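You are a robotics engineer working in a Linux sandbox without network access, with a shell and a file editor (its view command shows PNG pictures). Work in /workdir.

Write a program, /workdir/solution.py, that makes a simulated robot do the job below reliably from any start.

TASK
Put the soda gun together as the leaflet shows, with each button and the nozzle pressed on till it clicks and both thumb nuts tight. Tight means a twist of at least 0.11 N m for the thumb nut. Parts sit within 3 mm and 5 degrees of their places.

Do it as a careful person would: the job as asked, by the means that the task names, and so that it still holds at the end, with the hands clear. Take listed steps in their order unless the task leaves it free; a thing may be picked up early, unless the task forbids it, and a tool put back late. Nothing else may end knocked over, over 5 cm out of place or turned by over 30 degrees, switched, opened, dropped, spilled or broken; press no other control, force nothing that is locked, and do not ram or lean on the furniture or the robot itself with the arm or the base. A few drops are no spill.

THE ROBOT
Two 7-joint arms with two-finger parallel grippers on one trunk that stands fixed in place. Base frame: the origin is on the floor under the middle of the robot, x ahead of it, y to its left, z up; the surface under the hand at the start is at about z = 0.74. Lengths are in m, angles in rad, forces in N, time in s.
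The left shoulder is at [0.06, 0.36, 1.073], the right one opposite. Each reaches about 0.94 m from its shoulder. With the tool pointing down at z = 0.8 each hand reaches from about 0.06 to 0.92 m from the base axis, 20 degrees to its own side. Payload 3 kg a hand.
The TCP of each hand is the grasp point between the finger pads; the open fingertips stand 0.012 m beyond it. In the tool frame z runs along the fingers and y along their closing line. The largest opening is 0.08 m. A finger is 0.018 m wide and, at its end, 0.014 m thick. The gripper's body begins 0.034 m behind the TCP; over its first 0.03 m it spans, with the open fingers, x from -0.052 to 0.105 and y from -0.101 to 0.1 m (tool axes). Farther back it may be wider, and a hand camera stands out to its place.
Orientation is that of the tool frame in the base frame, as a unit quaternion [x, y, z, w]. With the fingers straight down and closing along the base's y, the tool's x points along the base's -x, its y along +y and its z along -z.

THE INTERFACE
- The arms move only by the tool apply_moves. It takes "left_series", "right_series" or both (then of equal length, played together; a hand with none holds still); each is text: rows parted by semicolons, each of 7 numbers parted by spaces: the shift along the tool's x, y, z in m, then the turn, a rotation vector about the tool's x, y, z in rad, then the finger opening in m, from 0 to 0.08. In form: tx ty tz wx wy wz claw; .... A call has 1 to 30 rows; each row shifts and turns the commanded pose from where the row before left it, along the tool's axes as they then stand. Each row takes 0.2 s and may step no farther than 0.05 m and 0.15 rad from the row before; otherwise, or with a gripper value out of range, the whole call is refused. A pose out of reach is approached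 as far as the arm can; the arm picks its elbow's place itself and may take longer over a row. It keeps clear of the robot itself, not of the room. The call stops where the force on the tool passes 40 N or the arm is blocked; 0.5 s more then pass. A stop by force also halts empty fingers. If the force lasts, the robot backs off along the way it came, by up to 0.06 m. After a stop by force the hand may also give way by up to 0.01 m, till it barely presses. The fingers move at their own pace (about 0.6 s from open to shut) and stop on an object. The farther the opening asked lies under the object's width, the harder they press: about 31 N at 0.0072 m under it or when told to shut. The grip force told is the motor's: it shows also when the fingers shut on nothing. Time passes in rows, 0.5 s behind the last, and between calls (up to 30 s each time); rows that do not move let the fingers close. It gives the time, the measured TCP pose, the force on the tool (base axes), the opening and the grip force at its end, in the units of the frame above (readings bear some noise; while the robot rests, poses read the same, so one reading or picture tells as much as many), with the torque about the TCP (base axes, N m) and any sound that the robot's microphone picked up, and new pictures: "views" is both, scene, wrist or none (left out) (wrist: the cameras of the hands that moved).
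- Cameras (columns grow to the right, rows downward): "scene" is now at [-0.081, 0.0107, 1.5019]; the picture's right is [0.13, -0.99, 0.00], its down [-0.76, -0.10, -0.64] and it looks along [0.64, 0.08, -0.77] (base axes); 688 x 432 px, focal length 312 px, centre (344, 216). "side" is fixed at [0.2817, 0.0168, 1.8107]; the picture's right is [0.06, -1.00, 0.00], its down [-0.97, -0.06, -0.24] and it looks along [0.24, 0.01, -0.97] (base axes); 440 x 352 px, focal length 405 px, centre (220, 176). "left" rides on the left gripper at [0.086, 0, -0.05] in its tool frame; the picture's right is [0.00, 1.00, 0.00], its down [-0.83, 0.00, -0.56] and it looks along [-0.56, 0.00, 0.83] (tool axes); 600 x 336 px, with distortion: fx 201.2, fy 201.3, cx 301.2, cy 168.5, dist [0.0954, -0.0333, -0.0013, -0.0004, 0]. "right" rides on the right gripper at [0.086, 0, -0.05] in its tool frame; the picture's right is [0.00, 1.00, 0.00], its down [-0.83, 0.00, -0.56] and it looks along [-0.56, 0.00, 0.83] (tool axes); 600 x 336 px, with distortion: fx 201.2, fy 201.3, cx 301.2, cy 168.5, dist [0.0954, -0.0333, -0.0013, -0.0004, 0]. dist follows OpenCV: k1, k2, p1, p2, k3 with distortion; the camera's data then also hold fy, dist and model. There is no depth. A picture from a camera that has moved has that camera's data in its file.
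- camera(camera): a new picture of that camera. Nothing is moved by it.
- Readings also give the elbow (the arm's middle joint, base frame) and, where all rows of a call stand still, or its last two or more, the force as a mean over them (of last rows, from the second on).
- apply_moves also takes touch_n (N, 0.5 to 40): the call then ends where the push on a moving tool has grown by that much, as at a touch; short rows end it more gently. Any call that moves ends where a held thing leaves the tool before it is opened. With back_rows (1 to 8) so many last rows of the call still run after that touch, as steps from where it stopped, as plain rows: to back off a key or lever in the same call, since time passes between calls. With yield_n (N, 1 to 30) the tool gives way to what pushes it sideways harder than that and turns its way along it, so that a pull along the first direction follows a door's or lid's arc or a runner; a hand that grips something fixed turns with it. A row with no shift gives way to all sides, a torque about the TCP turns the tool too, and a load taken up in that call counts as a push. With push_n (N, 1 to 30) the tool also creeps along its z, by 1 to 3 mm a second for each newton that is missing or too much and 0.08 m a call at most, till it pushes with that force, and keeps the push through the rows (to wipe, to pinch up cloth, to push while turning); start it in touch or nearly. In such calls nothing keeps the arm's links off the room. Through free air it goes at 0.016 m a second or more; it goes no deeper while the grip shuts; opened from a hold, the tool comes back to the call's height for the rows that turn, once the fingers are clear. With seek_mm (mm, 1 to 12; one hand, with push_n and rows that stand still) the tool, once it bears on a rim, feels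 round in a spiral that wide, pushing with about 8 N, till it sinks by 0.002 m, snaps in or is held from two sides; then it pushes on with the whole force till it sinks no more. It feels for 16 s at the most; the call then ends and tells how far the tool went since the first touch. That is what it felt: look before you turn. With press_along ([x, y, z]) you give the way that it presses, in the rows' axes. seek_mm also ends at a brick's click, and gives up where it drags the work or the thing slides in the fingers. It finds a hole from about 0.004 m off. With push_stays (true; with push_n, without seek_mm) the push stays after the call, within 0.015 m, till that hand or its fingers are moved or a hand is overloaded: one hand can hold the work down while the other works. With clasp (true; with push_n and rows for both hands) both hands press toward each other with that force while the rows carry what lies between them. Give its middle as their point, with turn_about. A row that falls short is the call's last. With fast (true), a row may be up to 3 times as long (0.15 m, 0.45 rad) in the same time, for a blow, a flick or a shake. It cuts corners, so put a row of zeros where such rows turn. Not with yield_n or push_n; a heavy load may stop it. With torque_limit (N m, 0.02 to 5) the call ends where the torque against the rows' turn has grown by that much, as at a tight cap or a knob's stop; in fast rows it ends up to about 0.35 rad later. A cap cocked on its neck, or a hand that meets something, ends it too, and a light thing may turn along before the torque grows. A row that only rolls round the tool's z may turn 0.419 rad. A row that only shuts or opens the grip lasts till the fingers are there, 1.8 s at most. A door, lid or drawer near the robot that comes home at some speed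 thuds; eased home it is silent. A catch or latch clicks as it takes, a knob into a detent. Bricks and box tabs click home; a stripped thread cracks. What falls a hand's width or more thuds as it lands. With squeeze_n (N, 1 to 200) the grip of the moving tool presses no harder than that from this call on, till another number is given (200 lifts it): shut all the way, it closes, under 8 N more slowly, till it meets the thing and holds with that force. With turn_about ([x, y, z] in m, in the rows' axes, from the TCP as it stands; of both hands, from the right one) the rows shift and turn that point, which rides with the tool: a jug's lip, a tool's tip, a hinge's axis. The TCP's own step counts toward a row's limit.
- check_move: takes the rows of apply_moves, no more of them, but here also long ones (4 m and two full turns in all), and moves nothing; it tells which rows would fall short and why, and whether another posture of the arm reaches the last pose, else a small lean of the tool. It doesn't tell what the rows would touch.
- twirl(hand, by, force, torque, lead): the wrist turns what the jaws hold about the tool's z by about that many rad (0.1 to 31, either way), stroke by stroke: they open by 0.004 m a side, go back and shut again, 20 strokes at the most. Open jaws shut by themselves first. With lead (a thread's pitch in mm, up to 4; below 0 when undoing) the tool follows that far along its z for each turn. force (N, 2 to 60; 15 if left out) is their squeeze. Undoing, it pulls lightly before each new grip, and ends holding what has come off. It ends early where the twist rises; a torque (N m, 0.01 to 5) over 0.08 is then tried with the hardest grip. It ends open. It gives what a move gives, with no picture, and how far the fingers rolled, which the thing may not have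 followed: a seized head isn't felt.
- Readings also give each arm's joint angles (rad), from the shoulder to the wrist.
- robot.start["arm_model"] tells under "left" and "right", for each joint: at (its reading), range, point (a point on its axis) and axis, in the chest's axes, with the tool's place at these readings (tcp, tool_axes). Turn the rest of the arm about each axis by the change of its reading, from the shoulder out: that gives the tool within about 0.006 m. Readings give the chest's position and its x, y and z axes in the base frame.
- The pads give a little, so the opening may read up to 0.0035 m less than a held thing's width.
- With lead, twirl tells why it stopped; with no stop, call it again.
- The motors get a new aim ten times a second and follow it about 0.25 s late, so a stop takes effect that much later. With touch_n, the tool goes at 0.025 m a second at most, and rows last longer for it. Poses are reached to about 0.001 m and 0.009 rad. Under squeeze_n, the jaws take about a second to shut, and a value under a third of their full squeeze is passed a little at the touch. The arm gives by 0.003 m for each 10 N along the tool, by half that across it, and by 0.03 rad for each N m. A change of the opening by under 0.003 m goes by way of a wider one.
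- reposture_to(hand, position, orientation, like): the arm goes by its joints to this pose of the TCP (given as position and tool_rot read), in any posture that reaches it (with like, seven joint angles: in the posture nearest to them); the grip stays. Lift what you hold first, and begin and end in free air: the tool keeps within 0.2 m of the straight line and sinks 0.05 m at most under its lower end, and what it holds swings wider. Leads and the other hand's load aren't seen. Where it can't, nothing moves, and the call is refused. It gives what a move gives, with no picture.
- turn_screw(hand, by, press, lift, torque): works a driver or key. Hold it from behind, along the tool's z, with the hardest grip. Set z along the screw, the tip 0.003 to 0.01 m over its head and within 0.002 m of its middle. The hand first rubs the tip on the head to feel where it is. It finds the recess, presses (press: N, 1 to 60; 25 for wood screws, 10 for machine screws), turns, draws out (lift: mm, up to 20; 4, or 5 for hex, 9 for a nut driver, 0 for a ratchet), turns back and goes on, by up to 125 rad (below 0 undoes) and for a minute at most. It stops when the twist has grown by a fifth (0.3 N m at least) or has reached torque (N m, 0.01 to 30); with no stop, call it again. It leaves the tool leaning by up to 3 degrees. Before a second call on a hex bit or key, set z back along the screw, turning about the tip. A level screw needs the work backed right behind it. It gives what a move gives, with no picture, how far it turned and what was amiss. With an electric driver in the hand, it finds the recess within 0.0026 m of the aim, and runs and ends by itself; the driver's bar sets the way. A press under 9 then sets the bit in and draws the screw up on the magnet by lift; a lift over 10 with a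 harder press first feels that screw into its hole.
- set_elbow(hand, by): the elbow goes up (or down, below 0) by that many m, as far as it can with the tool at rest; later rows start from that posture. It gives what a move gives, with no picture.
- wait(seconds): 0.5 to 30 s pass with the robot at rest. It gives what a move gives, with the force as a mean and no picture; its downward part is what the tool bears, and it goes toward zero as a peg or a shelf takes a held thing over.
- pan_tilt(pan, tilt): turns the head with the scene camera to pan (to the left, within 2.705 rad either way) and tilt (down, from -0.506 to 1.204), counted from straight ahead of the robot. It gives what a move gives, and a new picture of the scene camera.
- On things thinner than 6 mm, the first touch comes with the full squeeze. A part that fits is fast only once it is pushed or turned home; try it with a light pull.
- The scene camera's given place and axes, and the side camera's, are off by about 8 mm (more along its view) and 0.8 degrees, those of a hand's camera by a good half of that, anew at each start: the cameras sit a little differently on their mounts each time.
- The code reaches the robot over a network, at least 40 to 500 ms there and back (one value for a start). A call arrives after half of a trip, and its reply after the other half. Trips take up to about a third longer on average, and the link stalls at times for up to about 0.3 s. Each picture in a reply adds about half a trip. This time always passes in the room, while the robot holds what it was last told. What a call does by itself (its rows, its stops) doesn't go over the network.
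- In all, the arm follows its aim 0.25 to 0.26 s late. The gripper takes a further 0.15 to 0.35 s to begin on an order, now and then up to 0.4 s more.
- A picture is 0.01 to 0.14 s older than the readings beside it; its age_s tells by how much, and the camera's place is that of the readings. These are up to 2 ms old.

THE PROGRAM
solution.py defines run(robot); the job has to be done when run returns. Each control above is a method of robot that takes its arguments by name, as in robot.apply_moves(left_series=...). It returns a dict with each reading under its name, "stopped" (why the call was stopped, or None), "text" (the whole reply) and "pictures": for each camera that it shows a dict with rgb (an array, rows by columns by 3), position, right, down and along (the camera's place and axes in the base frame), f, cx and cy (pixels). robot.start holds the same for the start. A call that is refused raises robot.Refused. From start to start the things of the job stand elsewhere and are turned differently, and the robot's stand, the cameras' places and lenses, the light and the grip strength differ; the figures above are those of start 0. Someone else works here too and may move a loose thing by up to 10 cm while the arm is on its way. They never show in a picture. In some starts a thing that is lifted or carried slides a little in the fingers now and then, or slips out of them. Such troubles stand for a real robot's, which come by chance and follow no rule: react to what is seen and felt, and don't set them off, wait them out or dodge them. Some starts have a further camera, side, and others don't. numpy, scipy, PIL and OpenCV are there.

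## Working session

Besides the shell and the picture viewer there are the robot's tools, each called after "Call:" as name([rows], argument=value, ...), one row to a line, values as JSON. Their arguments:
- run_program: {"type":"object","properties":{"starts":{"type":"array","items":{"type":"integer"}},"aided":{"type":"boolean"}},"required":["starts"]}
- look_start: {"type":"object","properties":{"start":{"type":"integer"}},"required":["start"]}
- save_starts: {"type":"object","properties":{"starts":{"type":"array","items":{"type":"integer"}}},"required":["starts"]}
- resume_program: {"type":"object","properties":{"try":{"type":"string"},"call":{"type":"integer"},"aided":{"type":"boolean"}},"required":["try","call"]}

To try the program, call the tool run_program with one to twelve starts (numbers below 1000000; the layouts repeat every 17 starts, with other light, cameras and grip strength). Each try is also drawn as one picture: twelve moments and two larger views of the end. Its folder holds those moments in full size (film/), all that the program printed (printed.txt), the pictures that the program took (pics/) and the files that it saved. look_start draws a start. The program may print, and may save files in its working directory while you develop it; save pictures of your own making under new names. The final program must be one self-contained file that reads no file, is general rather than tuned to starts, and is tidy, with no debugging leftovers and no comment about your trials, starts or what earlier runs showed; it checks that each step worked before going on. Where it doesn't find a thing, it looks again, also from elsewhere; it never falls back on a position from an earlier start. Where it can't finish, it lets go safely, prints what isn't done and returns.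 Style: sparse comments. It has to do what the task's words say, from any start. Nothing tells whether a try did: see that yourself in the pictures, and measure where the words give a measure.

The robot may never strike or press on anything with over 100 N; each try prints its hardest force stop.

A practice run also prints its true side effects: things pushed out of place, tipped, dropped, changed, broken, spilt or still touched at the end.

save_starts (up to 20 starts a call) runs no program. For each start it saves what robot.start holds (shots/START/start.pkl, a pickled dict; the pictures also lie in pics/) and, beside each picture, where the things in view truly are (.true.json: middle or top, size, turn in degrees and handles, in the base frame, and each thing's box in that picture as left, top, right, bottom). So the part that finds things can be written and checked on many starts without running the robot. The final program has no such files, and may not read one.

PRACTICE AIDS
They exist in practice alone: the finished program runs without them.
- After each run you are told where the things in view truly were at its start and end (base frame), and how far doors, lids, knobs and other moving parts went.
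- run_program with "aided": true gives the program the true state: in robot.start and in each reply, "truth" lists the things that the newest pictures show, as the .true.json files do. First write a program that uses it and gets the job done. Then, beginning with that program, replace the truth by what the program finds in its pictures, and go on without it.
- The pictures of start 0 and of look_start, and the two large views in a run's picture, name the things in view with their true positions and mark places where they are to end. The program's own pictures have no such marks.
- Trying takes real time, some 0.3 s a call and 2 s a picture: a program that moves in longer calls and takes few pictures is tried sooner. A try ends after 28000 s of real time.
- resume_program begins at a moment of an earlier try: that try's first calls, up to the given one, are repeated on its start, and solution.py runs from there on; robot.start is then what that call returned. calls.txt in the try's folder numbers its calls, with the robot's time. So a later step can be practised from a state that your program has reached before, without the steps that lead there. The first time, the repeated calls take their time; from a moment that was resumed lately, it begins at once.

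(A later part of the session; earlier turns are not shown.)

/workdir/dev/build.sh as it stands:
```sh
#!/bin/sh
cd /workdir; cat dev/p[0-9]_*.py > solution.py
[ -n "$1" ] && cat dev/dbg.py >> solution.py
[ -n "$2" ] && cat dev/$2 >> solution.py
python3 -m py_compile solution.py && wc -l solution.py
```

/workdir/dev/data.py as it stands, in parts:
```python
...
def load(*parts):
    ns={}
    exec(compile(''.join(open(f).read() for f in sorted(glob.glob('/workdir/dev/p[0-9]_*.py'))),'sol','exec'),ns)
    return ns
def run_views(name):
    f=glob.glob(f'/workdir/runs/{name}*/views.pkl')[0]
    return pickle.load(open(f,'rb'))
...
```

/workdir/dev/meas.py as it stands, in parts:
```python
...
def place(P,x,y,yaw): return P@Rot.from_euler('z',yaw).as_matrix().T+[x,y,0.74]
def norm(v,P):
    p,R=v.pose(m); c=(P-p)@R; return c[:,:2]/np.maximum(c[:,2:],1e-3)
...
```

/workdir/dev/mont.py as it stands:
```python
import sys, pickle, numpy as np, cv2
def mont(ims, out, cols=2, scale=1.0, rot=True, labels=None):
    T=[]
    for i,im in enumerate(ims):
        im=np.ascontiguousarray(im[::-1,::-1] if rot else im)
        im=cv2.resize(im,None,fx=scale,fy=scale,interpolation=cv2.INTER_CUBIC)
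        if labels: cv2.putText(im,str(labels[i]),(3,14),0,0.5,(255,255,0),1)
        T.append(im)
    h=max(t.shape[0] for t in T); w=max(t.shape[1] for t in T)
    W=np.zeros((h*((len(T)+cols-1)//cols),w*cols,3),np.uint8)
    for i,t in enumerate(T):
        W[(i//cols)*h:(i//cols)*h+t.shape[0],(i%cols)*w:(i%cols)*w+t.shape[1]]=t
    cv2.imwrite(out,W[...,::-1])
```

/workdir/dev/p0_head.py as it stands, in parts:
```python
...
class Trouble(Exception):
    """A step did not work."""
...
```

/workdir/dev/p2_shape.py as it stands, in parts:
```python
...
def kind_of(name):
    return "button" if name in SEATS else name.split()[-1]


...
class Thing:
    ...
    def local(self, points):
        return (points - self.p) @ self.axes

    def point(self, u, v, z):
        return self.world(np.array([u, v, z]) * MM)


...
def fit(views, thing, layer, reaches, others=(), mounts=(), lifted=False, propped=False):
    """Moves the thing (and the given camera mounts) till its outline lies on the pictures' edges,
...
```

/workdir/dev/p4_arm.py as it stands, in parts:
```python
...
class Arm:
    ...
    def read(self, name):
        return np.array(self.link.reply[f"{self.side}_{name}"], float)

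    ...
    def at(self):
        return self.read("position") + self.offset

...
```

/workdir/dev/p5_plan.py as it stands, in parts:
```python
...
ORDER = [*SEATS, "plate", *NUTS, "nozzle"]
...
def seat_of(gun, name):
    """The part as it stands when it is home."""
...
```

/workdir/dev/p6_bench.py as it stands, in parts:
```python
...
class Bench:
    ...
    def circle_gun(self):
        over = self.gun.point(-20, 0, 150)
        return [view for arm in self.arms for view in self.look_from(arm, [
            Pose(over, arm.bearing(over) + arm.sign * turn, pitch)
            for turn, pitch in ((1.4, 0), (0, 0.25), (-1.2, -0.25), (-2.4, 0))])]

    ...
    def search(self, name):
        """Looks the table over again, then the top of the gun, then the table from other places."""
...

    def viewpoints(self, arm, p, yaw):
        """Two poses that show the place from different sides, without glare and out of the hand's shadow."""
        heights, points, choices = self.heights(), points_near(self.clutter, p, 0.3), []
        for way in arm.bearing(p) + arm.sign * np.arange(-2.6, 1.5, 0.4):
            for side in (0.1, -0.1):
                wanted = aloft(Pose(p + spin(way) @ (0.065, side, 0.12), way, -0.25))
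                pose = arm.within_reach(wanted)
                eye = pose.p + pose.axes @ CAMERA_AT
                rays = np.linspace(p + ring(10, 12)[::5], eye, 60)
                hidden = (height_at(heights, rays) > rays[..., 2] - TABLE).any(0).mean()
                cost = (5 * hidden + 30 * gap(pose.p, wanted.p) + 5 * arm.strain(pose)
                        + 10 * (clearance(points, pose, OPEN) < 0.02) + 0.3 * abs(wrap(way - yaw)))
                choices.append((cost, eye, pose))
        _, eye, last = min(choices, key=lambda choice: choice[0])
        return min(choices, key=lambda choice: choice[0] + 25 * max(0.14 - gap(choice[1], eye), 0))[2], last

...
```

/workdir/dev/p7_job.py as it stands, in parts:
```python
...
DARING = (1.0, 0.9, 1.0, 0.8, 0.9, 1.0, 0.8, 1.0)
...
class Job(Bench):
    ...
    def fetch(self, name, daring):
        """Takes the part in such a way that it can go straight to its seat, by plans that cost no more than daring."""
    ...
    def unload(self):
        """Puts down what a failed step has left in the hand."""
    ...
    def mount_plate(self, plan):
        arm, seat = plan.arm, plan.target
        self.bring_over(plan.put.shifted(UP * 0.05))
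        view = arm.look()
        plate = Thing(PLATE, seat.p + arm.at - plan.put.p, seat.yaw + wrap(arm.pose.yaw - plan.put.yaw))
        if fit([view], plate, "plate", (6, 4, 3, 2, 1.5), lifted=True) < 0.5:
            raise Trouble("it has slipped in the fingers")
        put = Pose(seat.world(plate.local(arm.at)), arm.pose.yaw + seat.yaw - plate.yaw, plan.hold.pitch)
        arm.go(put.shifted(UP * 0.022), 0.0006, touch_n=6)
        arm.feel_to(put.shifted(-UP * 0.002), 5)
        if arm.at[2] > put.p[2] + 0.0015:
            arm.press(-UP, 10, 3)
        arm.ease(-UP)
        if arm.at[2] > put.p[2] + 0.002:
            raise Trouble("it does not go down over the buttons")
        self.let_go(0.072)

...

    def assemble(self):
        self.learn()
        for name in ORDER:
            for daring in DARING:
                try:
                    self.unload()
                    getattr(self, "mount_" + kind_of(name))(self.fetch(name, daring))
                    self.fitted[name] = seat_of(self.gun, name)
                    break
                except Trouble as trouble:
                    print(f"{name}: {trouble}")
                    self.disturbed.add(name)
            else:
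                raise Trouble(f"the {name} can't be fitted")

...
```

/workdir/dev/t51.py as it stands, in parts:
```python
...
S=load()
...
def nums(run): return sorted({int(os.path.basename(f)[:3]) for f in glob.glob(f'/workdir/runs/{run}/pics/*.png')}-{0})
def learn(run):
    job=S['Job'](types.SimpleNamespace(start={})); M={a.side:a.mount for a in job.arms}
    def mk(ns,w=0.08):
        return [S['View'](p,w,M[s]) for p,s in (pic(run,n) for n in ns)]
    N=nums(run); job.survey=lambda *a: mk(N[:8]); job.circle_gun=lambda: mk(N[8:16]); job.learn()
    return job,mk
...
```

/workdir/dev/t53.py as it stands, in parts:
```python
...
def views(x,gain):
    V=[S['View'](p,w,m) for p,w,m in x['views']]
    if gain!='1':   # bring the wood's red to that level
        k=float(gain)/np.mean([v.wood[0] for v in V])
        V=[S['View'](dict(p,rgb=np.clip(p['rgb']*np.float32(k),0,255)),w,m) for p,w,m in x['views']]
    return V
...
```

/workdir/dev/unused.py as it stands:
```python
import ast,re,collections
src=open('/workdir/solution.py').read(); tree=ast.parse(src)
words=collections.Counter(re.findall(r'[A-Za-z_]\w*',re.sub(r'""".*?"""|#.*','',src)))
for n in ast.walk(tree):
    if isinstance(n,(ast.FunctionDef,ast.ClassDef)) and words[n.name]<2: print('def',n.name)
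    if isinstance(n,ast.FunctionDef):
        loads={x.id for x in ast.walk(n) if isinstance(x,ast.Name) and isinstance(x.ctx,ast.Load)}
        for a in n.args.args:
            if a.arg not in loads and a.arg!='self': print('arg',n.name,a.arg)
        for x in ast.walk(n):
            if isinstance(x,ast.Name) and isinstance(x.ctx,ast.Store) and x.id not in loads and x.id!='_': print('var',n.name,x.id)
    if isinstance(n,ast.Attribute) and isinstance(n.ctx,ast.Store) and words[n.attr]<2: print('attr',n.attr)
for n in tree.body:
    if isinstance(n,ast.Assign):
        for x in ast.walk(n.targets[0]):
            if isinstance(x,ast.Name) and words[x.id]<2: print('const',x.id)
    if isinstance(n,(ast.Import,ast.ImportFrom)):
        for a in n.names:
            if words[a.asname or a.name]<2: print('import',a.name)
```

View /tmp/a.png

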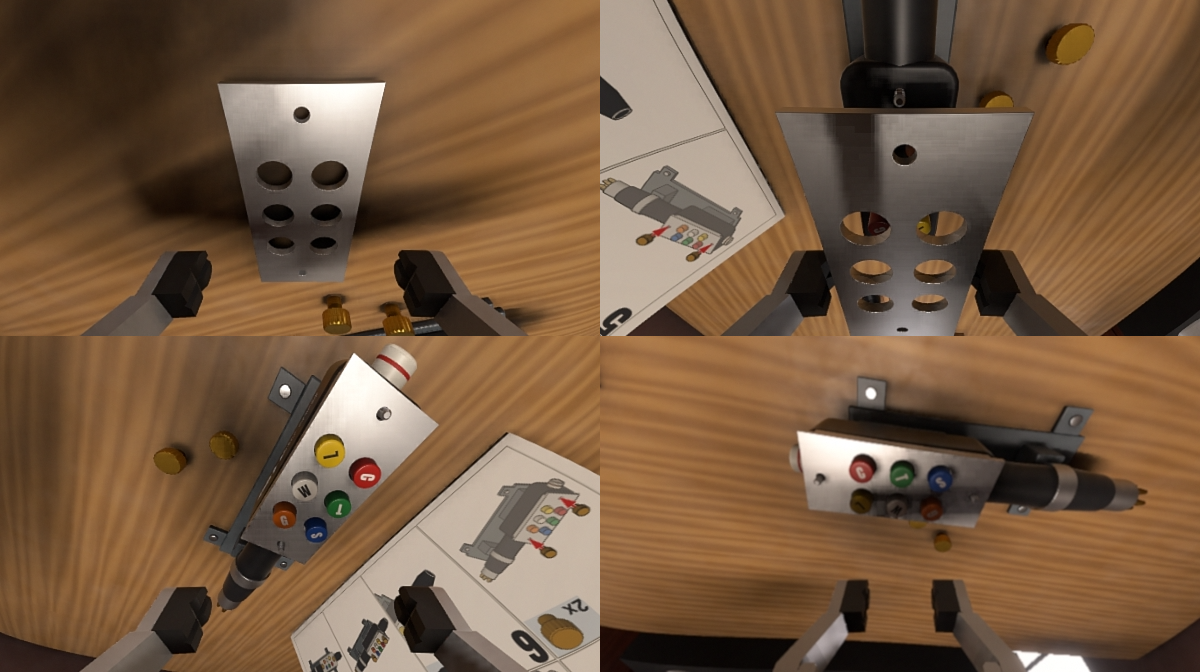

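```bash
cd /workdir/dev && cat data.py | head -30; grep -n "def seat_of" -A14 p5_plan.py; cat > t65.py <<'E'
from t51 import *
job,mk=learn('034_start123')
g=job.gun; print(g.p,np.degrees(g.yaw),[ (a.mount*1000).round(1) for a in job.arms])
seat=S['seat_of'](g,'plate')
v=mk([378],0.056)[0]
print('tool',v.tool_at, v.tool_axes.round(3), 'seat',seat.p)
print(json.load(open('/workdir/runs/034_start123/pics/378_right.json')))
for dz in (0.05,0.048,0.052,0.046):
    pl=S['Thing'](S['PLATE'],seat.p+[0,0,dz],seat.yaw)
    r=S['fit']([v],pl,'plate',(6,4,3,2,1.5),lifted=True)
    print(dz,round(r,2),((pl.p-seat.p)*1000).round(2),np.degrees(pl.yaw-seat.yaw).round(2), 'tcp in plate',(pl.local(v.tool_at)*1000).round(2))
pl=S['Thing'](S['PLATE'],seat.p+[0,0,.05],seat.yaw)
r=S['fit']([v],pl,'plate',(6,4,3,2,1.5,1.5),propped=True)
print('propped',round(r,2),((pl.p-seat.p)*1000).round(2),np.degrees(S['Rotation'].from_matrix(pl.lean).as_rotvec()).round(2),(pl.local(v.tool_at)*1000).round(2))
E
python3 t65.py; sed -n 325,352p ../runs/034_start123/calls.txt | tr '\n' ';'
```

```text
import sys, glob, pickle, json, numpy as np, cv2
sys.path.insert(0,'/workdir/dev')
from mont import mont
np.set_printoptions(suppress=True,linewidth=200,precision=4)
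def survey(s):
    return pickle.load(open(glob.glob(f'/workdir/runs/00[789]_start{s}/shots.pkl')[0],'rb'))
def truth(s):
    T={}
    for sh in survey(s):
        for t in sh['truth']:
            T[(t['name'],round(t['centre'][0],2),round(t['centre'][1],2))]=t
    return list(T.values())
def load(*parts):
    ns={}
    exec(compile(''.join(open(f).read() for f in sorted(glob.glob('/workdir/dev/p[0-9]_*.py'))),'sol','exec'),ns)
    return ns
def run_views(name):
    f=glob.glob(f'/workdir/runs/{name}*/views.pkl')[0]
    return pickle.load(open(f,'rb'))
def view_at(S,D,n):
    e=[v for v in D['views'] if v['n']<=n][-1]
    return S['View'](e['pic'],e['width'],D['mounts'][e['side']]),e
def draw(S,v,things,im=None,col=(0,255,0),k=1):
    im=cv2.resize(np.uint8(v.rgb if im is None else im),None,fx=k,fy=k,interpolation=cv2.INTER_CUBIC)
    for t in things:
        for p in S['outline'](v,t)[1]:
            cv2.circle(im,tuple(int(round(x)) for x in (p+.5)*k-.5),0,col,-1)
    return im
def sights(run):
    """(name, found, [call numbers of its views])"""
21:def seat_of(gun, name):
22-    """The part as it stands when it is home."""
23-    if name == "nozzle":
24-        return Thing(NOZZLE, gun.point(95, 0, 31.5), gun.yaw)
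25-    if name == "plate":
26-        return Thing(PLATE, gun.point(0, 0, 66), gun.yaw)
27-    if name in SEATS:
28-        return Thing(BUTTON, gun.point(*SEATS[name], 67.5), gun.yaw)
29-    return Thing(NUT, gun.point(*STUDS[NUTS.index(name)], 75), gun.yaw)
30-
31-
32-def holds_to_seat(kind):
33-    """The holds in which a part that lies the right way can go straight to its seat."""
34-    if kind == "nozzle":
35-        return [Hold(0, 0.003, 0.0225, pitch, 0, [np.pi], [np.pi]) for pitch in (0.42, 0.36)]
[ 0.7329 -0.0791  0.74  ] 89.99773149193972 [array([-0.3, -2. , 11.8,  4.2, -0.8,  1.6,  6.7]), array([   1.4,   -5.5,   -6.4,    4.2,   -4.7,    1.7, -164.5])]
tool [ 0.7316 -0.0789  0.8731] [[ 0.005 -1.    -0.002]
 [-1.    -0.005  0.003]
 [-0.004  0.002 -1.   ]] seat [ 0.7329 -0.0791  0.806 ]
{'position': [0.7322, -0.1651, 0.9228], 'right': [-1.0, -0.0052, 0.0023], 'down': [-0.003, 0.8249, 0.5652], 'along': [-0.0048, 0.5652, -0.825], 'f': 201.2, 'cx': 301.2, 'cy': 168.5, 'fy': 201.3, 'dist': [0.0954, -0.0333, -0.0013, -0.0004, 0], 'model': 'radial', 'age_s': 0.017}
0.05 0.84 [-1.62  0.39 51.75] 0.04 tcp in plate [-0.2  -0.41 15.35]
0.048 0.84 [-1.62  0.39 51.75] 0.03 tcp in plate [-0.2  -0.4  15.35]
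0.052 0.75 [-1.7   1.55 51.18] 0.21 tcp in plate [-1.36 -0.48 15.92]
0.046 0.26 [ 1.94 -0.72 45.74] -0.13 tcp in plate [ 0.9   3.15 21.36]
propped 0.86 [-1.62  0.81 51.54] [-0.18 -0.28  0.  ] [-0.54 -0.46 15.56]
325 636.5 s apply_moves;326 637.6 s apply_moves;327 639.3 s apply_moves;328 641.0 s apply_moves;329 644.9 s reposture_to;330 647.7 s apply_moves;331 648.6 s apply_moves;332 650.8 s apply_moves;333 651.9 s apply_moves;334 653.0 s apply_moves;335 654.1 s apply_moves;336 655.2 s apply_moves;337 656.2 s apply_moves;338 657.3 s apply_moves;339 659.2 s apply_moves;340 676.5 s apply_moves;341 677.8 s apply_moves;342 679.1 s apply_moves;343 680.4 s apply_moves;344 681.6 s apply_moves;345 682.8 s apply_moves;346 684.4 s apply_moves;347 685.7 s apply_moves;348 686.8 s apply_moves;349 692.2 s apply_moves;350 693.1 s apply_moves;351 695.5 s apply_moves;352 696.3 s apply_moves;
```

```bash
cd /workdir && cmp solution.py dev/old/v34/solution.py && head -3 runs/034_start123/calls.txt && sed -n 336,420p runs/034_start123/calls.txt | awk '{printf "%s@%s %s; ",$1,$2,substr($4,1,3)}'; sed -n 32,45p dev/p5_plan.py; grep -n "^Hold\|^GRIPS" -A3 dev/p5_plan.py
```

```text
1 1.0 s apply_moves
2 3.1 s reposture_to
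3 5.0 s apply_moves
336@655.2 app; 337@656.2 app; 338@657.3 app; 339@659.2 app; 340@676.5 app; 341@677.8 app; 342@679.1 app; 343@680.4 app; 344@681.6 app; 345@682.8 app; 346@684.4 app; 347@685.7 app; 348@686.8 app; 349@692.2 app; 350@693.1 app; 351@695.5 app; 352@696.3 app; 353@698.5 app; 354@699.4 app; 355@701.8 app; 356@702.6 app; 357@704.0 app; 358@705.1 app; 359@707.7 rep; 360@708.8 app; 361@711.7 app; 362@712.6 app; 363@714.7 app; 364@715.6 app; 365@717.8 app; 366@718.7 app; 367@721.0 app; 368@721.9 app; 369@733.5 app; 370@736.1 rep; 371@741.2 app; 372@742.1 app; 373@745.5 app; 374@746.6 app; 375@748.3 rep; 376@749.4 app; 377@750.3 app; 378@753.9 app; 379@754.7 app; 380@757.9 app; 381@758.8 app; 382@760.0 app; 383@761.0 app; 384@762.5 rep; 385@763.6 app; 386@767.5 rep; 387@773.0 app; 388@773.9 app; 389@777.5 app; 390@778.6 app; 391@780.2 rep; 392@781.2 app; 393@782.1 app; 394@785.9 app; 395@786.8 app; 396@790.0 app; 397@791.0 app; 398@792.5 rep; 399@793.6 app; 400@794.5 app; 401@806.2 app; 402@810.2 rep; 403@812.7 app; 404@813.5 app; 405@815.9 app; 406@816.8 app; 407@819.0 app; 408@819.8 app; 409@822.0 app; 410@822.9 app; 411@824.1 app; 412@826.6 rep; 413@829.1 app; 414@829.9 app; 415@832.1 app; 416@833.0 app; 417@835.1 app; 418@836.0 app; 419@838.3 app; 420@839.2 app; def holds_to_seat(kind):
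    """The holds in which a part that lies the right way can go straight to its seat."""
    if kind == "nozzle":
        return [Hold(0, 0.003, 0.0225, pitch, 0, [np.pi], [np.pi]) for pitch in (0.42, 0.36)]
    if kind == "plate":
        return [Hold(abs(pitch) + 3 * abs(ahead), ahead, 0.015 + 0.009 * abs(pitch), pitch, 0, ENDWISE, ENDWISE)
                for pitch in PITCHES[:7] for ahead in (0, 0.02, -0.02, 0.04, -0.04)]
    # Over the gun a button is held aslant, between its neighbours.
    height, pitches, puts = (0.0165, PITCHES[:12], ASLANT) if kind == "button" else (0.0225, [0], ALL_ROUND)
    return [Hold(abs(pitch) + 15 * higher, 0, height + higher + 0.004 * abs(pitch), pitch, 0, ALL_ROUND, puts)
            for pitch in pitches for higher in (0, 0.003)]


def tips_below(pitch):
7:Hold = namedtuple("Hold", "cost ahead height pitch roll takes puts turn", defaults=(0.0,))
8-Plan = namedtuple("Plan", "cost arm hold take put target")
9-
10-NUTS = ["front nut", "rear nut"]
--
13:GRIPS = {"button": (0.0145, 0.032), "nut": (0.021, 0.038), "plate": (0.0577, OPEN), "nozzle": (0.0304, 0.056)}
14-PITCHES = (0, 0.1, -0.1, 0.2, -0.2, 0.3, -0.3, 0.4, -0.4, 0.5, -0.5, -0.6, -0.7, -0.85)
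15-LEAN_ON_TABLE = np.array([-0.85, 0.5])
16-ALL_ROUND = np.radians(np.arange(0, 360, 10))
```

```bash
cd /workdir && cat > solution.py <<'E'
def run(robot):
    def show(r):
        print({k: r[k] for k in r if k in ('time','right_position','right_tool_rot','right_force','right_moment','right_gripper_width','stopped','heard')})
    show(robot.start)
    print(robot.start['text'][:400])
    still = "0 0 0 0 0 0 0; 0 0 0 0 0 0 0; 0 0 0 0 0 0 0"
    show(robot.apply_moves(right_series=still, views='both'))
    r = robot.apply_moves(right_series=still, push_n=10, seek_mm=3, press_along=[0,0,1], views='both')
    show(r); print(r['text'][:500])
E
echo ok
```

```text
ok
```

Call:
resume_program(try="034_start123", call=339)

```text
start 123: the program ran to its end; ended at 678 s after 2 calls; force stops 0; side effects: gun plate is still touched; picture: runs/035_start123/film.png
truly, at the start (base frame, m): button plate middle [0.515, -0.119, 0.744], turned -29.0 degrees; red button middle [0.761, 0.051, 0.748], turned -114.0 degrees; green button middle [0.599, 0.057, 0.748], turned -120.0 degrees; blue button middle [0.561, 0.116, 0.748], turned -44.0 degrees; yellow button middle [0.756, 0.288, 0.748], turned 141.0 degrees; white button middle [0.505, 0.126, 0.748], turned 86.0 degrees; orange button middle [0.625, -0.025, 0.748], turned 1.0 degrees; thumb nut middle [0.625, -0.15, 0.75], turned -94.0 degrees; thumb nut middle [0.66, -0.111, 0.75], turned -1.0 degrees; nozzle middle [0.776, 0.211, 0.765], turned 176.0 degrees; yellow dasher middle [0.623, 0.393, 0.776], turned 90.0 degrees; nozzle rest middle [0.776, 0.202, 0.747], turned -86.0 degrees; dust cap middle [0.708, 0.405, 0.75], turned 90.0 degrees; red dasher middle [0.623, 0.451, 0.776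], turned 90.0 degrees; dust cap middle [0.768, 0.405, 0.75], turned 90.0 degrees; dust cap middle [0.708, 0.465, 0.75], turned 90.0 degrees
truly, at the end (base frame, m): button plate middle [0.733, -0.079, 0.81], turned 91.0 degrees; red button middle [0.746, -0.054, 0.817], turned -65.0 degrees; green button middle [0.746, -0.08, 0.816], turned -154.0 degrees; blue button middle [0.746, -0.106, 0.816], turned -42.0 degrees; yellow button middle [0.72, -0.054, 0.816], turned 132.0 degrees; white button middle [0.72, -0.08, 0.816], turned 61.0 degrees; orange button middle [0.72, -0.106, 0.816], turned 41.0 degrees; thumb nut middle [0.625, -0.15, 0.75], turned -94.0 degrees; thumb nut middle [0.66, -0.111, 0.75], turned -1.0 degrees; nozzle middle [0.776, 0.211, 0.765], turned 176.0 degrees; leaflet middle [0.972, -0.185, 0.873], turned -87.0 degrees; nozzle rest middle [0.776, 0.202, 0.747], turned -86.0 degrees; yellow dasher middle [0.623, 0.393, 0.776], turned 90.0 degrees; red dasher middle [0.623, 0.451, 0.776], turned 90.0 degrees
{'stopped': "stopped in row 4 (right hand): the force on the tool changed by as much as was asked; the commanded pose now lies on the row's line, as far along as the tool got", 'time': 659.2, 'right_position': [0.7328, -0.0797, 0.8235], 'right_tool_rot': [0.711, -0.703, 0.0, -0.002], 'right_force': [-0.3, -0.1, -0.1], 'right_moment': [0.05, 0.04, 0.0], 'right_gripper_width': 0.0573}
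time: 659.2
left_position: [0.4005, 0.39, 1.1521]
left_tool_rot: [-0.002, 1.0, 0.001, 0.002]
left_force: [0.8, -0.3, -0.5]
left_moment: [0.02, 0.01, -0.01]
left_gripper_width: 0.0327
left_gripper_force: 0.1
left_joint angles: [-0.11, -0.696, 0.019, 2.503, 0.01, 1.332, -0.094]
left_elbow: [-0.0781, 0.3468, 1.367]
right_position: [0.7328, -0.0797, 0.8235]
right_tool_rot: [0.711, -0.703, 0.0, -0.002]
{'stopped': None, 'time': 660.5, 'right_position': [0.7328, -0.0797, 0.8235], 'right_tool_rot': [0.711, -0.703, 0.0, -0.002], 'right_force': [-0.6, 0.6, 0.3], 'right_moment': [0.03, 0.04, 0.01], 'right_gripper_width': 0.0573}
{'stopped': None, 'time': 678.0, 'right_position': [0.7331, -0.0801, 0.8231], 'right_tool_rot': [0.718, -0.697, 0.003, 0.001], 'right_force': [-3.3, -2.4, 9.9], 'right_moment': [-0.03, 0.15, -0.8], 'right_gripper_width': 0.0573}
time: 678.0
left_position: [0.4001, 0.39, 1.1522]
left_tool_rot: [-0.002, 1.0, 0.001, 0.002]
left_force: [-0.3, -0.1, -0.2]
left_mean force: [-0.06, -0.05, 0.03]
left_moment: [-0.01, 0.01, 0.01]
left_gripper_width: 0.0327
left_gripper_force: 0.1
left_joint angles: [-0.11, -0.696, 0.019, 2.503, 0.01, 1.332, -0.094]
left_elbow: [-0.0781, 0.3468, 1.367]
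right_position: [0.7331, -0.0801, 0.8231]
right_tool_rot: [0.718, -0.697, 0.003, 0.001]
right_force: [-3.3, -2.4, 9.9]
right_mean force: [0.98, 0.1
```

```bash
cd /workdir && cp dev/old/v34/solution.py solution.py
```

```text
(no output)
```

```bash
cd /workdir/dev && ls ../runs/*/views.pkl | wc -l; nproc; cat > t66.py <<'E'
from data import *
import os,re
from multiprocessing import Pool
S=load()
def metrics(V,gun):
    others=[S['seat_of'](gun,n) for n in S['SEATS']]
    seat=S['seat_of'](gun,'plate'); pl=S['seat_of'](gun,'plate')
    a0=S['agreement'](V,seat,others); c0=S['contrast'](V,seat,'plate',others)
    r=S['fit'](V,pl,'plate',(2,1.5,1.5),others,propped=True)
    return f"agr {a0:.2f} con {c0:.2f} share {r:.2f} agr2 {S['agreement'](V,pl,others):.2f} d {((pl.p-seat.p)*1000).round(1)} lean {np.degrees(np.arccos(min(pl.lean[2,2],1))):.1f}"
def one(f):
    run=os.path.dirname(f); out=[]
    try:
        D=pickle.load(open(f,'rb')); log=open(run+'/log.txt').read().split('\n')
    except Exception as e: return []
    if not D.get('gun'): return []
    gun=S['Thing'](S['GUN'],*D['gun']); over=gun.point(-20,0,150)
    state={}; cur='start'
    for l in log:
        if l.startswith('>> mount_') or l.startswith('!! '): cur=l[:60]
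        m=re.match(r'#(\d+) ',l)
        if m: state[int(m[1])]=cur
    vs=[(e,S['View'](e['pic'],e['width'],D['mounts'][e['side']])) for e in D['views']]
    ok=[abs(v.tool_at[2]-over[2])<0.008 and S['gap'](v.tool_at,over)<0.09 for e,v in vs]
    i=0
    while i+8<=len(vs):
        if all(ok[i:i+8]) and [e['side'][0] for e,v in vs[i:i+8]]==list('rrrrllll'):
            n=vs[i][0]['n']
            out.append(f"{os.path.basename(run)} {n} {metrics([v for e,v in vs[i:i+8]],gun)} | {state.get(n)}"); i+=8
        else: i+=1
    return out
if __name__=='__main__':
    with Pool(4) as p:
        R=sum(p.map(one,sorted(glob.glob('/workdir/runs/*/views.pkl'))),[])
    open('/tmp/t66.txt','w').write('\n'.join(R)+'\n'); print(len(R))
    import t51
    job,mk=t51.learn('034_start123')
    print(metrics(mk([421,426,428,430,438,443,445,450]),job.gun))
    print(metrics(mk([497,502,504,506,513,518,521,526]),job.gun))
E
time OMP_NUM_THREADS=1 timeout 570 python3 t66.py; grep -v "| start" /tmp/t66.txt | cut -c1-170; grep "| start" /tmp/t66.txt | sort -k4 -n | tail -4
```

```text
91
2
real	9m30.026s
user	0m34.266s
sys	0m18.545s
grep: /tmp/t66.txt: No such file or directory
grep: /tmp/t66.txt: No such file or directory
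```

```bash
cd /workdir; cmp solution.py dev/old/v34/solution.py && echo clean; pgrep -af t66; free -m; ls -la runs/*/views.pkl | awk '{s+=$5} END {print s/1e6, "MB"}'; cat /sys/fs/cgroup/memory.max 2>/dev/null
```

```text
clean
               total        used        free      shared  buff/cache   available
Mem:            3984         298        3762          13          97        3686
Swap:              0           0           0
5718.57 MB
```

```bash
cd /workdir/dev && grep -l -E ">> search (plate|front nut|rear nut|nozzle)" ../runs/*/log.txt | tr '\n' ' '; cat > t66.py <<'E'
from data import *
import os,re
S=load()
def metrics(V,gun):
    others=[S['seat_of'](gun,n) for n in S['SEATS']]
    seat=S['seat_of'](gun,'plate'); pl=S['seat_of'](gun,'plate')
    a0=S['agreement'](V,seat,others); c0=S['contrast'](V,seat,'plate',others)
    r=S['fit'](V,pl,'plate',(2,1.5,1.5),others,propped=True)
    return f"agr {a0:.2f} con {c0:.2f} share {r:.2f} agr2 {S['agreement'](V,pl,others):.2f} d {((pl.p-seat.p)*1000).round(1)} lean {np.degrees(np.arccos(min(pl.lean[2,2],1))):.1f}"
def one(run,first=False):
    try:
        D=pickle.load(open(run+'/views.pkl','rb')); log=open(run+'/log.txt').read().split('\n')
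    except Exception as e: return
    if not D.get('gun') or any(len(m)!=7 for m in D['mounts'].values()): return
    gun=S['Thing'](S['GUN'],*D['gun']); over=gun.point(-20,0,150)
    state={}; cur='start'
    for l in log:
        if l.startswith('>> mount_') or l.startswith('>> search'): cur=l[:60]
        m=re.match(r'#(\d+) ',l)
        if m: state[int(m[1])]=cur
    vs=D['views']
    def tool(e):
        p=e['pic']; A=np.c_[p['right'],p['down'],p['along']]@S['CAMERA_AXES'].T
        return np.array(p['position'])-A@S['CAMERA_AT']
    ok=[abs(tool(e)[2]-over[2])<0.008 and S['gap'](tool(e),over)<0.09 for e in vs]
    i=0; seen=set()
    while i+8<=len(vs):
        if all(ok[i:i+8]) and [e['side'][0] for e in vs[i:i+8]]==list('rrrrllll'):
            n=vs[i]['n']
            if state.get(n) not in seen and (first or state.get(n)!='start'):
                seen.add(state.get(n))
                print(os.path.basename(run),n,metrics([S['View'](e['pic'],e['width'],D['mounts'][e['side']]) for e in vs[i:i+8]],gun),'|',state.get(n),flush=True)
            i+=8
        else: i+=1
if __name__=='__main__':
    import t51
    job,mk=t51.learn('034_start123')
    print(metrics(mk([421,426,428,430,438,443,445,450]),job.gun))
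    print(metrics(mk([497,502,504,506,513,518,521,526]),job.gun),flush=True)
    for f in sorted(glob.glob('/workdir/runs/*/log.txt')):
        if re.search('>> search',open(f).read()): one(os.path.dirname(f))
E
time OMP_NUM_THREADS=1 timeout 200 python3 t66.py
```

```text
../runs/012_start17/log.txt ../runs/013_start20/log.txt ../runs/015_start20/log.txt ../runs/015_start25/log.txt ../runs/018_start19/log.txt ../runs/018_start20/log.txt ../runs/018_start25/log.txt ../runs/018_start29/log.txt ../runs/018_start30/log.txt ../runs/020_start34/log.txt ../runs/020_start38/log.txt ../runs/024_start53/log.txt ../runs/024_start54/log.txt ../runs/024_start64/log.txt ../runs/026_start71/log.txt ../runs/026_start79/log.txt ../runs/026_start80/log.txt ../runs/026_start81/log.txt ../runs/027_start17/log.txt ../runs/027_start20/log.txt ../runs/027_start21/log.txt ../runs/027_start23/log.txt ../runs/027_start26/log.txt ../runs/029_start30/log.txt ../runs/030_start85/log.txt ../runs/030_start92/log.txt ../runs/030_start93/log.txt ../runs/030_start95/log.txt ../runs/031_start18/log.txt ../runs/031_start21/log.txt ../runs/031_start23/log.txt ../runs/031_start25/log.txt ../runs/031_start27/log.txt ../runs/031_start29/log.txt ../runs/031_start31/log.txt ../runs/031_start33/log.txt ../runs/032_start104/log.txt ../runs/032_start98/log.txt agr 0.43 con 0.00 share 0.93 agr2 0.59 d [ 0.  -0.3  0.3] lean 0.1
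agr 0.43 con 0.00 share 0.89 agr2 0.54 d [ 0.  -0.2  0.2] lean 0.1
026_start71 276 agr 0.38 con 0.46 share 0.78 agr2 0.48 d [ 0.6 -0.2  0. ] lean 0.3 | >> search front nut
027_start17 119 agr 0.19 con -0.02 share 0.40 agr2 0.21 d [-0.2 -0.3  0.6] lean 1.5 | >> search red
027_start17 425 agr 0.20 con 0.00 share 0.43 agr2 0.22 d [-0.1 -0.1  0.4] lean 2.9 | >> search orange
027_start17 1470 agr 0.23 con 0.00 share 0.84 agr2 0.54 d [ 0.8  1.  -0.1] lean 0.1 | >> search rear nut
027_start21 113 agr 0.19 con 0.00 share 0.37 agr2 0.19 d [-0.2 -0.1 -0.7] lean 0.8 | >> search green
027_start21 549 agr 0.18 con 0.00 share 0.37 agr2 0.19 d [ 0.1 -0.2 -0.1] lean 0.8 | >> search plate
027_start21 747 agr 0.17 con 0.01 share 0.35 agr2 0.19 d [ 0.5 -0.4 -0.1] lean 0.4 | >> search front nut
027_start21 984 agr 0.17 con 0.00 share 0.33 agr2 0.17 d [ 0.3 -0.  -0.4] lean 0.5 | >> search rear nut
027_start23 419 agr 0.19 con -0.00 share 0.39 agr2 0.21 d [-0.2 -0.1  0.5] lean 0.9 | >> search white
027_start23 1082 agr 0.34 con 0.10 share 0.79 agr2 0.48 d [-0.4  0.6 -0.7] lean 0.6 | >> search front nut
027_start23 1331 agr 0.33 con 0.15 share 0.72 agr2 0.46 d [-1.1  0.2 -0.5] lean 0.1 | >> search rear nut
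027_start26 83 agr 0.15 con 0.00 share 0.34 agr2 0.19 d [ 1.   0.1 -0.7] lean 1.4 | >> search red
027_start26 337 agr 0.15 con 0.01 share 0.37 agr2 0.18 d [ 0.5  0.2 -1.6] lean 0.2 | >> search orange
027_start26 753 agr 0.16 con 0.00 share 0.33 agr2 0.17 d [-0.5  0.  -0.1] lean 1.0 | >> search plate
027_start26 951 agr 0.15 con 0.01 share 0.35 agr2 0.18 d [-0.4 -0.  -0.5] lean 2.4 | >> search front nut
031_start18 831 agr 0.16 con -0.01 share 0.38 agr2 0.20 d [ 0.2  0.4 -1.2] lean 0.6 | >> search plate
031_start18 1106 agr 0.15 con -0.04 share 0.34 agr2 0.17 d [ 0.2  0.6 -0.5] lean 0.9 | >> search rear nut
031_start21 118 agr 0.17 con 0.00 share 0.31 agr2 0.18 d [ 0.1 -0.2  0.1] lean 1.0 | >> search green
031_start21 454 agr 0.16 con 0.05 share 0.35 agr2 0.17 d [ 0.7 -0.3 -0.2] lean 1.6 | >> search white
031_start21 583 agr 0.18 con 0.01 share 0.38 agr2 0.20 d [ 0.1 -0.6 -1. ] lean 2.9 | >> search orange
031_start21 837 agr 0.30 con 0.20 share 0.79 agr2 0.48 d [-0.5 -0.7  0.3] lean 0.8 | >> search front nut
031_start21 945 agr 0.28 con 0.17 share 0.73 agr2 0.45 d [-0.5 -0.6  0.2] lean 0.3 | >> search rear nut
031_start23 221 agr 0.18 con -0.00 share 0.41 agr2 0.19 d [-0.2 -0.1  1. ] lean 1.6 | >> search yellow
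031_start23 568 agr 0.18 con -0.01 share 0.45 agr2 0.23 d [-0.1 -0.1  0.6] lean 2.2 | >> search white
031_start25 786 agr 0.17 con 0.00 share 0.45 agr2 0.23 d [-0.9  0.1  0.9] lean 3.0 | >> search rear nut
031_start27 406 agr 0.14 con 0.01 share 0.35 agr2 0.19 d [ 0.6 -0.1 -1.3] lean 3.0 | >> search yellow
031_start29 426 agr 0.19 con 0.01 share 0.44 agr2 0.21 d [ 0.9 -0.5 -0.1] lean 1.2 | >> search white
031_start29 970 agr 0.18 con 0.01 share 0.38 agr2 0.20 d [ 0.9 -0.6 -0.3] lean 1.1 | >> search plate
031_start29 1303 agr 0.17 con 0.02 share 0.36 agr2 0.21 d [ 0.1 -0.3 -1.1] lean 1.2 | >> search front nut
031_start29 1391 agr 0.17 con 0.02 share 0.31 agr2 0.19 d [-0.5 -0.3 -0.8] lean 1.3 | >> search rear nut
031_start31 117 agr 0.18 con 0.00 share 0.36 agr2 0.18 d [ 0.1 -0.5 -0. ] lean 1.9 | >> search green
031_start31 495 agr 0.14 con 0.00 share 0.26 agr2 0.16 d [ 1.1 -0.3  0.9] lean 4.9 | >> search plate
031_start31 779 agr 0.12 con 0.00 share 0.22 agr2 0.15 d [ 0.9 -1.1 -0.2] lean 1.7 | >> search rear nut
031_start33 157 agr 0.19 con 0.00 share 0.45 agr2 0.23 d [ 1.1 -0.  -0.2] lean 0.2 | >> search green
031_start33 724 agr 0.20 con -0.02 share 0.46 agr2 0.23 d [ 1.   0.  -0.6] lean 1.2 | >> search white
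031_start33 1023 agr 0.18 con 0.00 share 0.44 agr2 0.22 d [ 1.  -0.4 -0.6] lean 1.5 | >> search plate
real	0m49.406s
user	0m38.230s
sys	0m3.873s
```

```bash
cd /workdir/dev && cat > t67.py <<'E'
from data import *
ims=[]
for run,n in (('027_start21',747),('027_start26',951),('031_start18',1106),('031_start25',786),('031_start29',1303),('031_start31',779)):
    D=run_views(run); e=[v for v in D['views'] if v['n']==n][0]; ims.append(np.uint8(e['pic']['rgb'])[::2,::2].copy())
cv2.imwrite('/tmp/a.png',np.vstack([np.hstack(ims[:3]),np.hstack(ims[3:])])[...,::-1])
E
timeout 100 python3 t67.py
```

```text
(no output)
```

View /tmp/a.png

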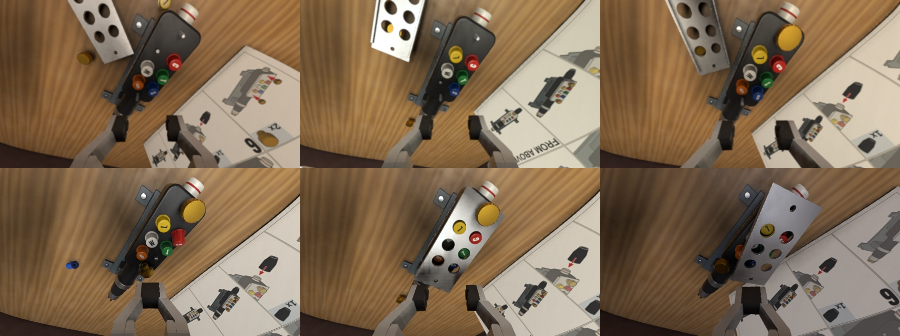

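```bash
cd /workdir && python3 - <<'E'
p='dev/p7_job.py'; s=open(p).read()
old='''        if arm.at[2] > put.p[2] + 0.002:
            raise Trouble("it does not go down over the buttons")
'''
new='''        # Caught on a stud or a button, it would stand 9 mm higher or more.
        if arm.at[2] > put.p[2] + 0.0045:
            raise Trouble("it does not go down over the buttons")
'''
assert old in s; s=s.replace(old,new)
old='''    def assemble(self):
        self.learn()
        for name in ORDER:
            for daring in DARING:
                try:
                    self.unload()
                    getattr(self, "mount_" + kind_of(name))(self.fetch(name, daring))
                    self.fitted[name] = seat_of(self.gun, name)
                    break
'''
new='''    def mount(self, name, daring):
        self.unload()
        # A plate that has left the hand may have fallen into its place.
        if name != "plate" or name in self.loose or not self.plate_is_on():
            getattr(self, "mount_" + kind_of(name))(self.fetch(name, daring))
        self.fitted[name] = seat_of(self.gun, name)

    def assemble(self):
        self.learn()
        for name in ORDER:
            for daring in DARING:
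                try:
                    self.mount(name, daring)
                    break
'''
assert old in s; s=s.replace(old,new); open(p,'w').write(s)
p='dev/p6_bench.py'; s=open(p).read()
old='''    def viewpoints(self, arm, p, yaw):
'''
new='''    def plate_is_on(self):
        """Looks at the gun from all round; tells whether the plate lies in its place."""
        plate = seat_of(self.gun, "plate")
        share = fit(self.circle_gun(), plate, "plate", (2, 1.5, 1.5), self.fitted.values(), propped=True)
        return share > 0.6 and np.linalg.norm(plate.p - seat_of(self.gun, "plate").p) < 0.002

    def viewpoints(self, arm, p, yaw):
'''
assert old in s; s=s.replace(old,new); open(p,'w').write(s)
E
sh dev/build.sh; awk 'length>120' solution.py; (cd dev && python3 unused.py); wc -l solution.py
mkdir -p dev/old/v35 && cp dev/p[0-9]_*.py solution.py dev/old/v35/
cd dev && cat > t68.py <<'E'
from t51 import *
job,mk=learn('034_start123'); N=nums('034_start123')
for n in S['SEATS']: job.fitted[n]=S['seat_of'](job.gun,n); job.loose.pop(n,None)
job.loose.pop('plate')
job.circle_gun=lambda: mk(N[8:16]); print('bare gun',job.plate_is_on())
job.circle_gun=lambda: mk([421,426,428,430,438,443,445,450]); print('seated',job.plate_is_on())
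job.mount('plate',1.0); print(list(job.fitted))
E
timeout 200 python3 t68.py
```

```text
1343 solution.py
def run
def mount_button
def mount_plate
def mount_nut
def mount_nozzle
1343 solution.py
bare gun False
seated True
['red', 'green', 'blue', 'yellow', 'white', 'orange', 'plate']
```

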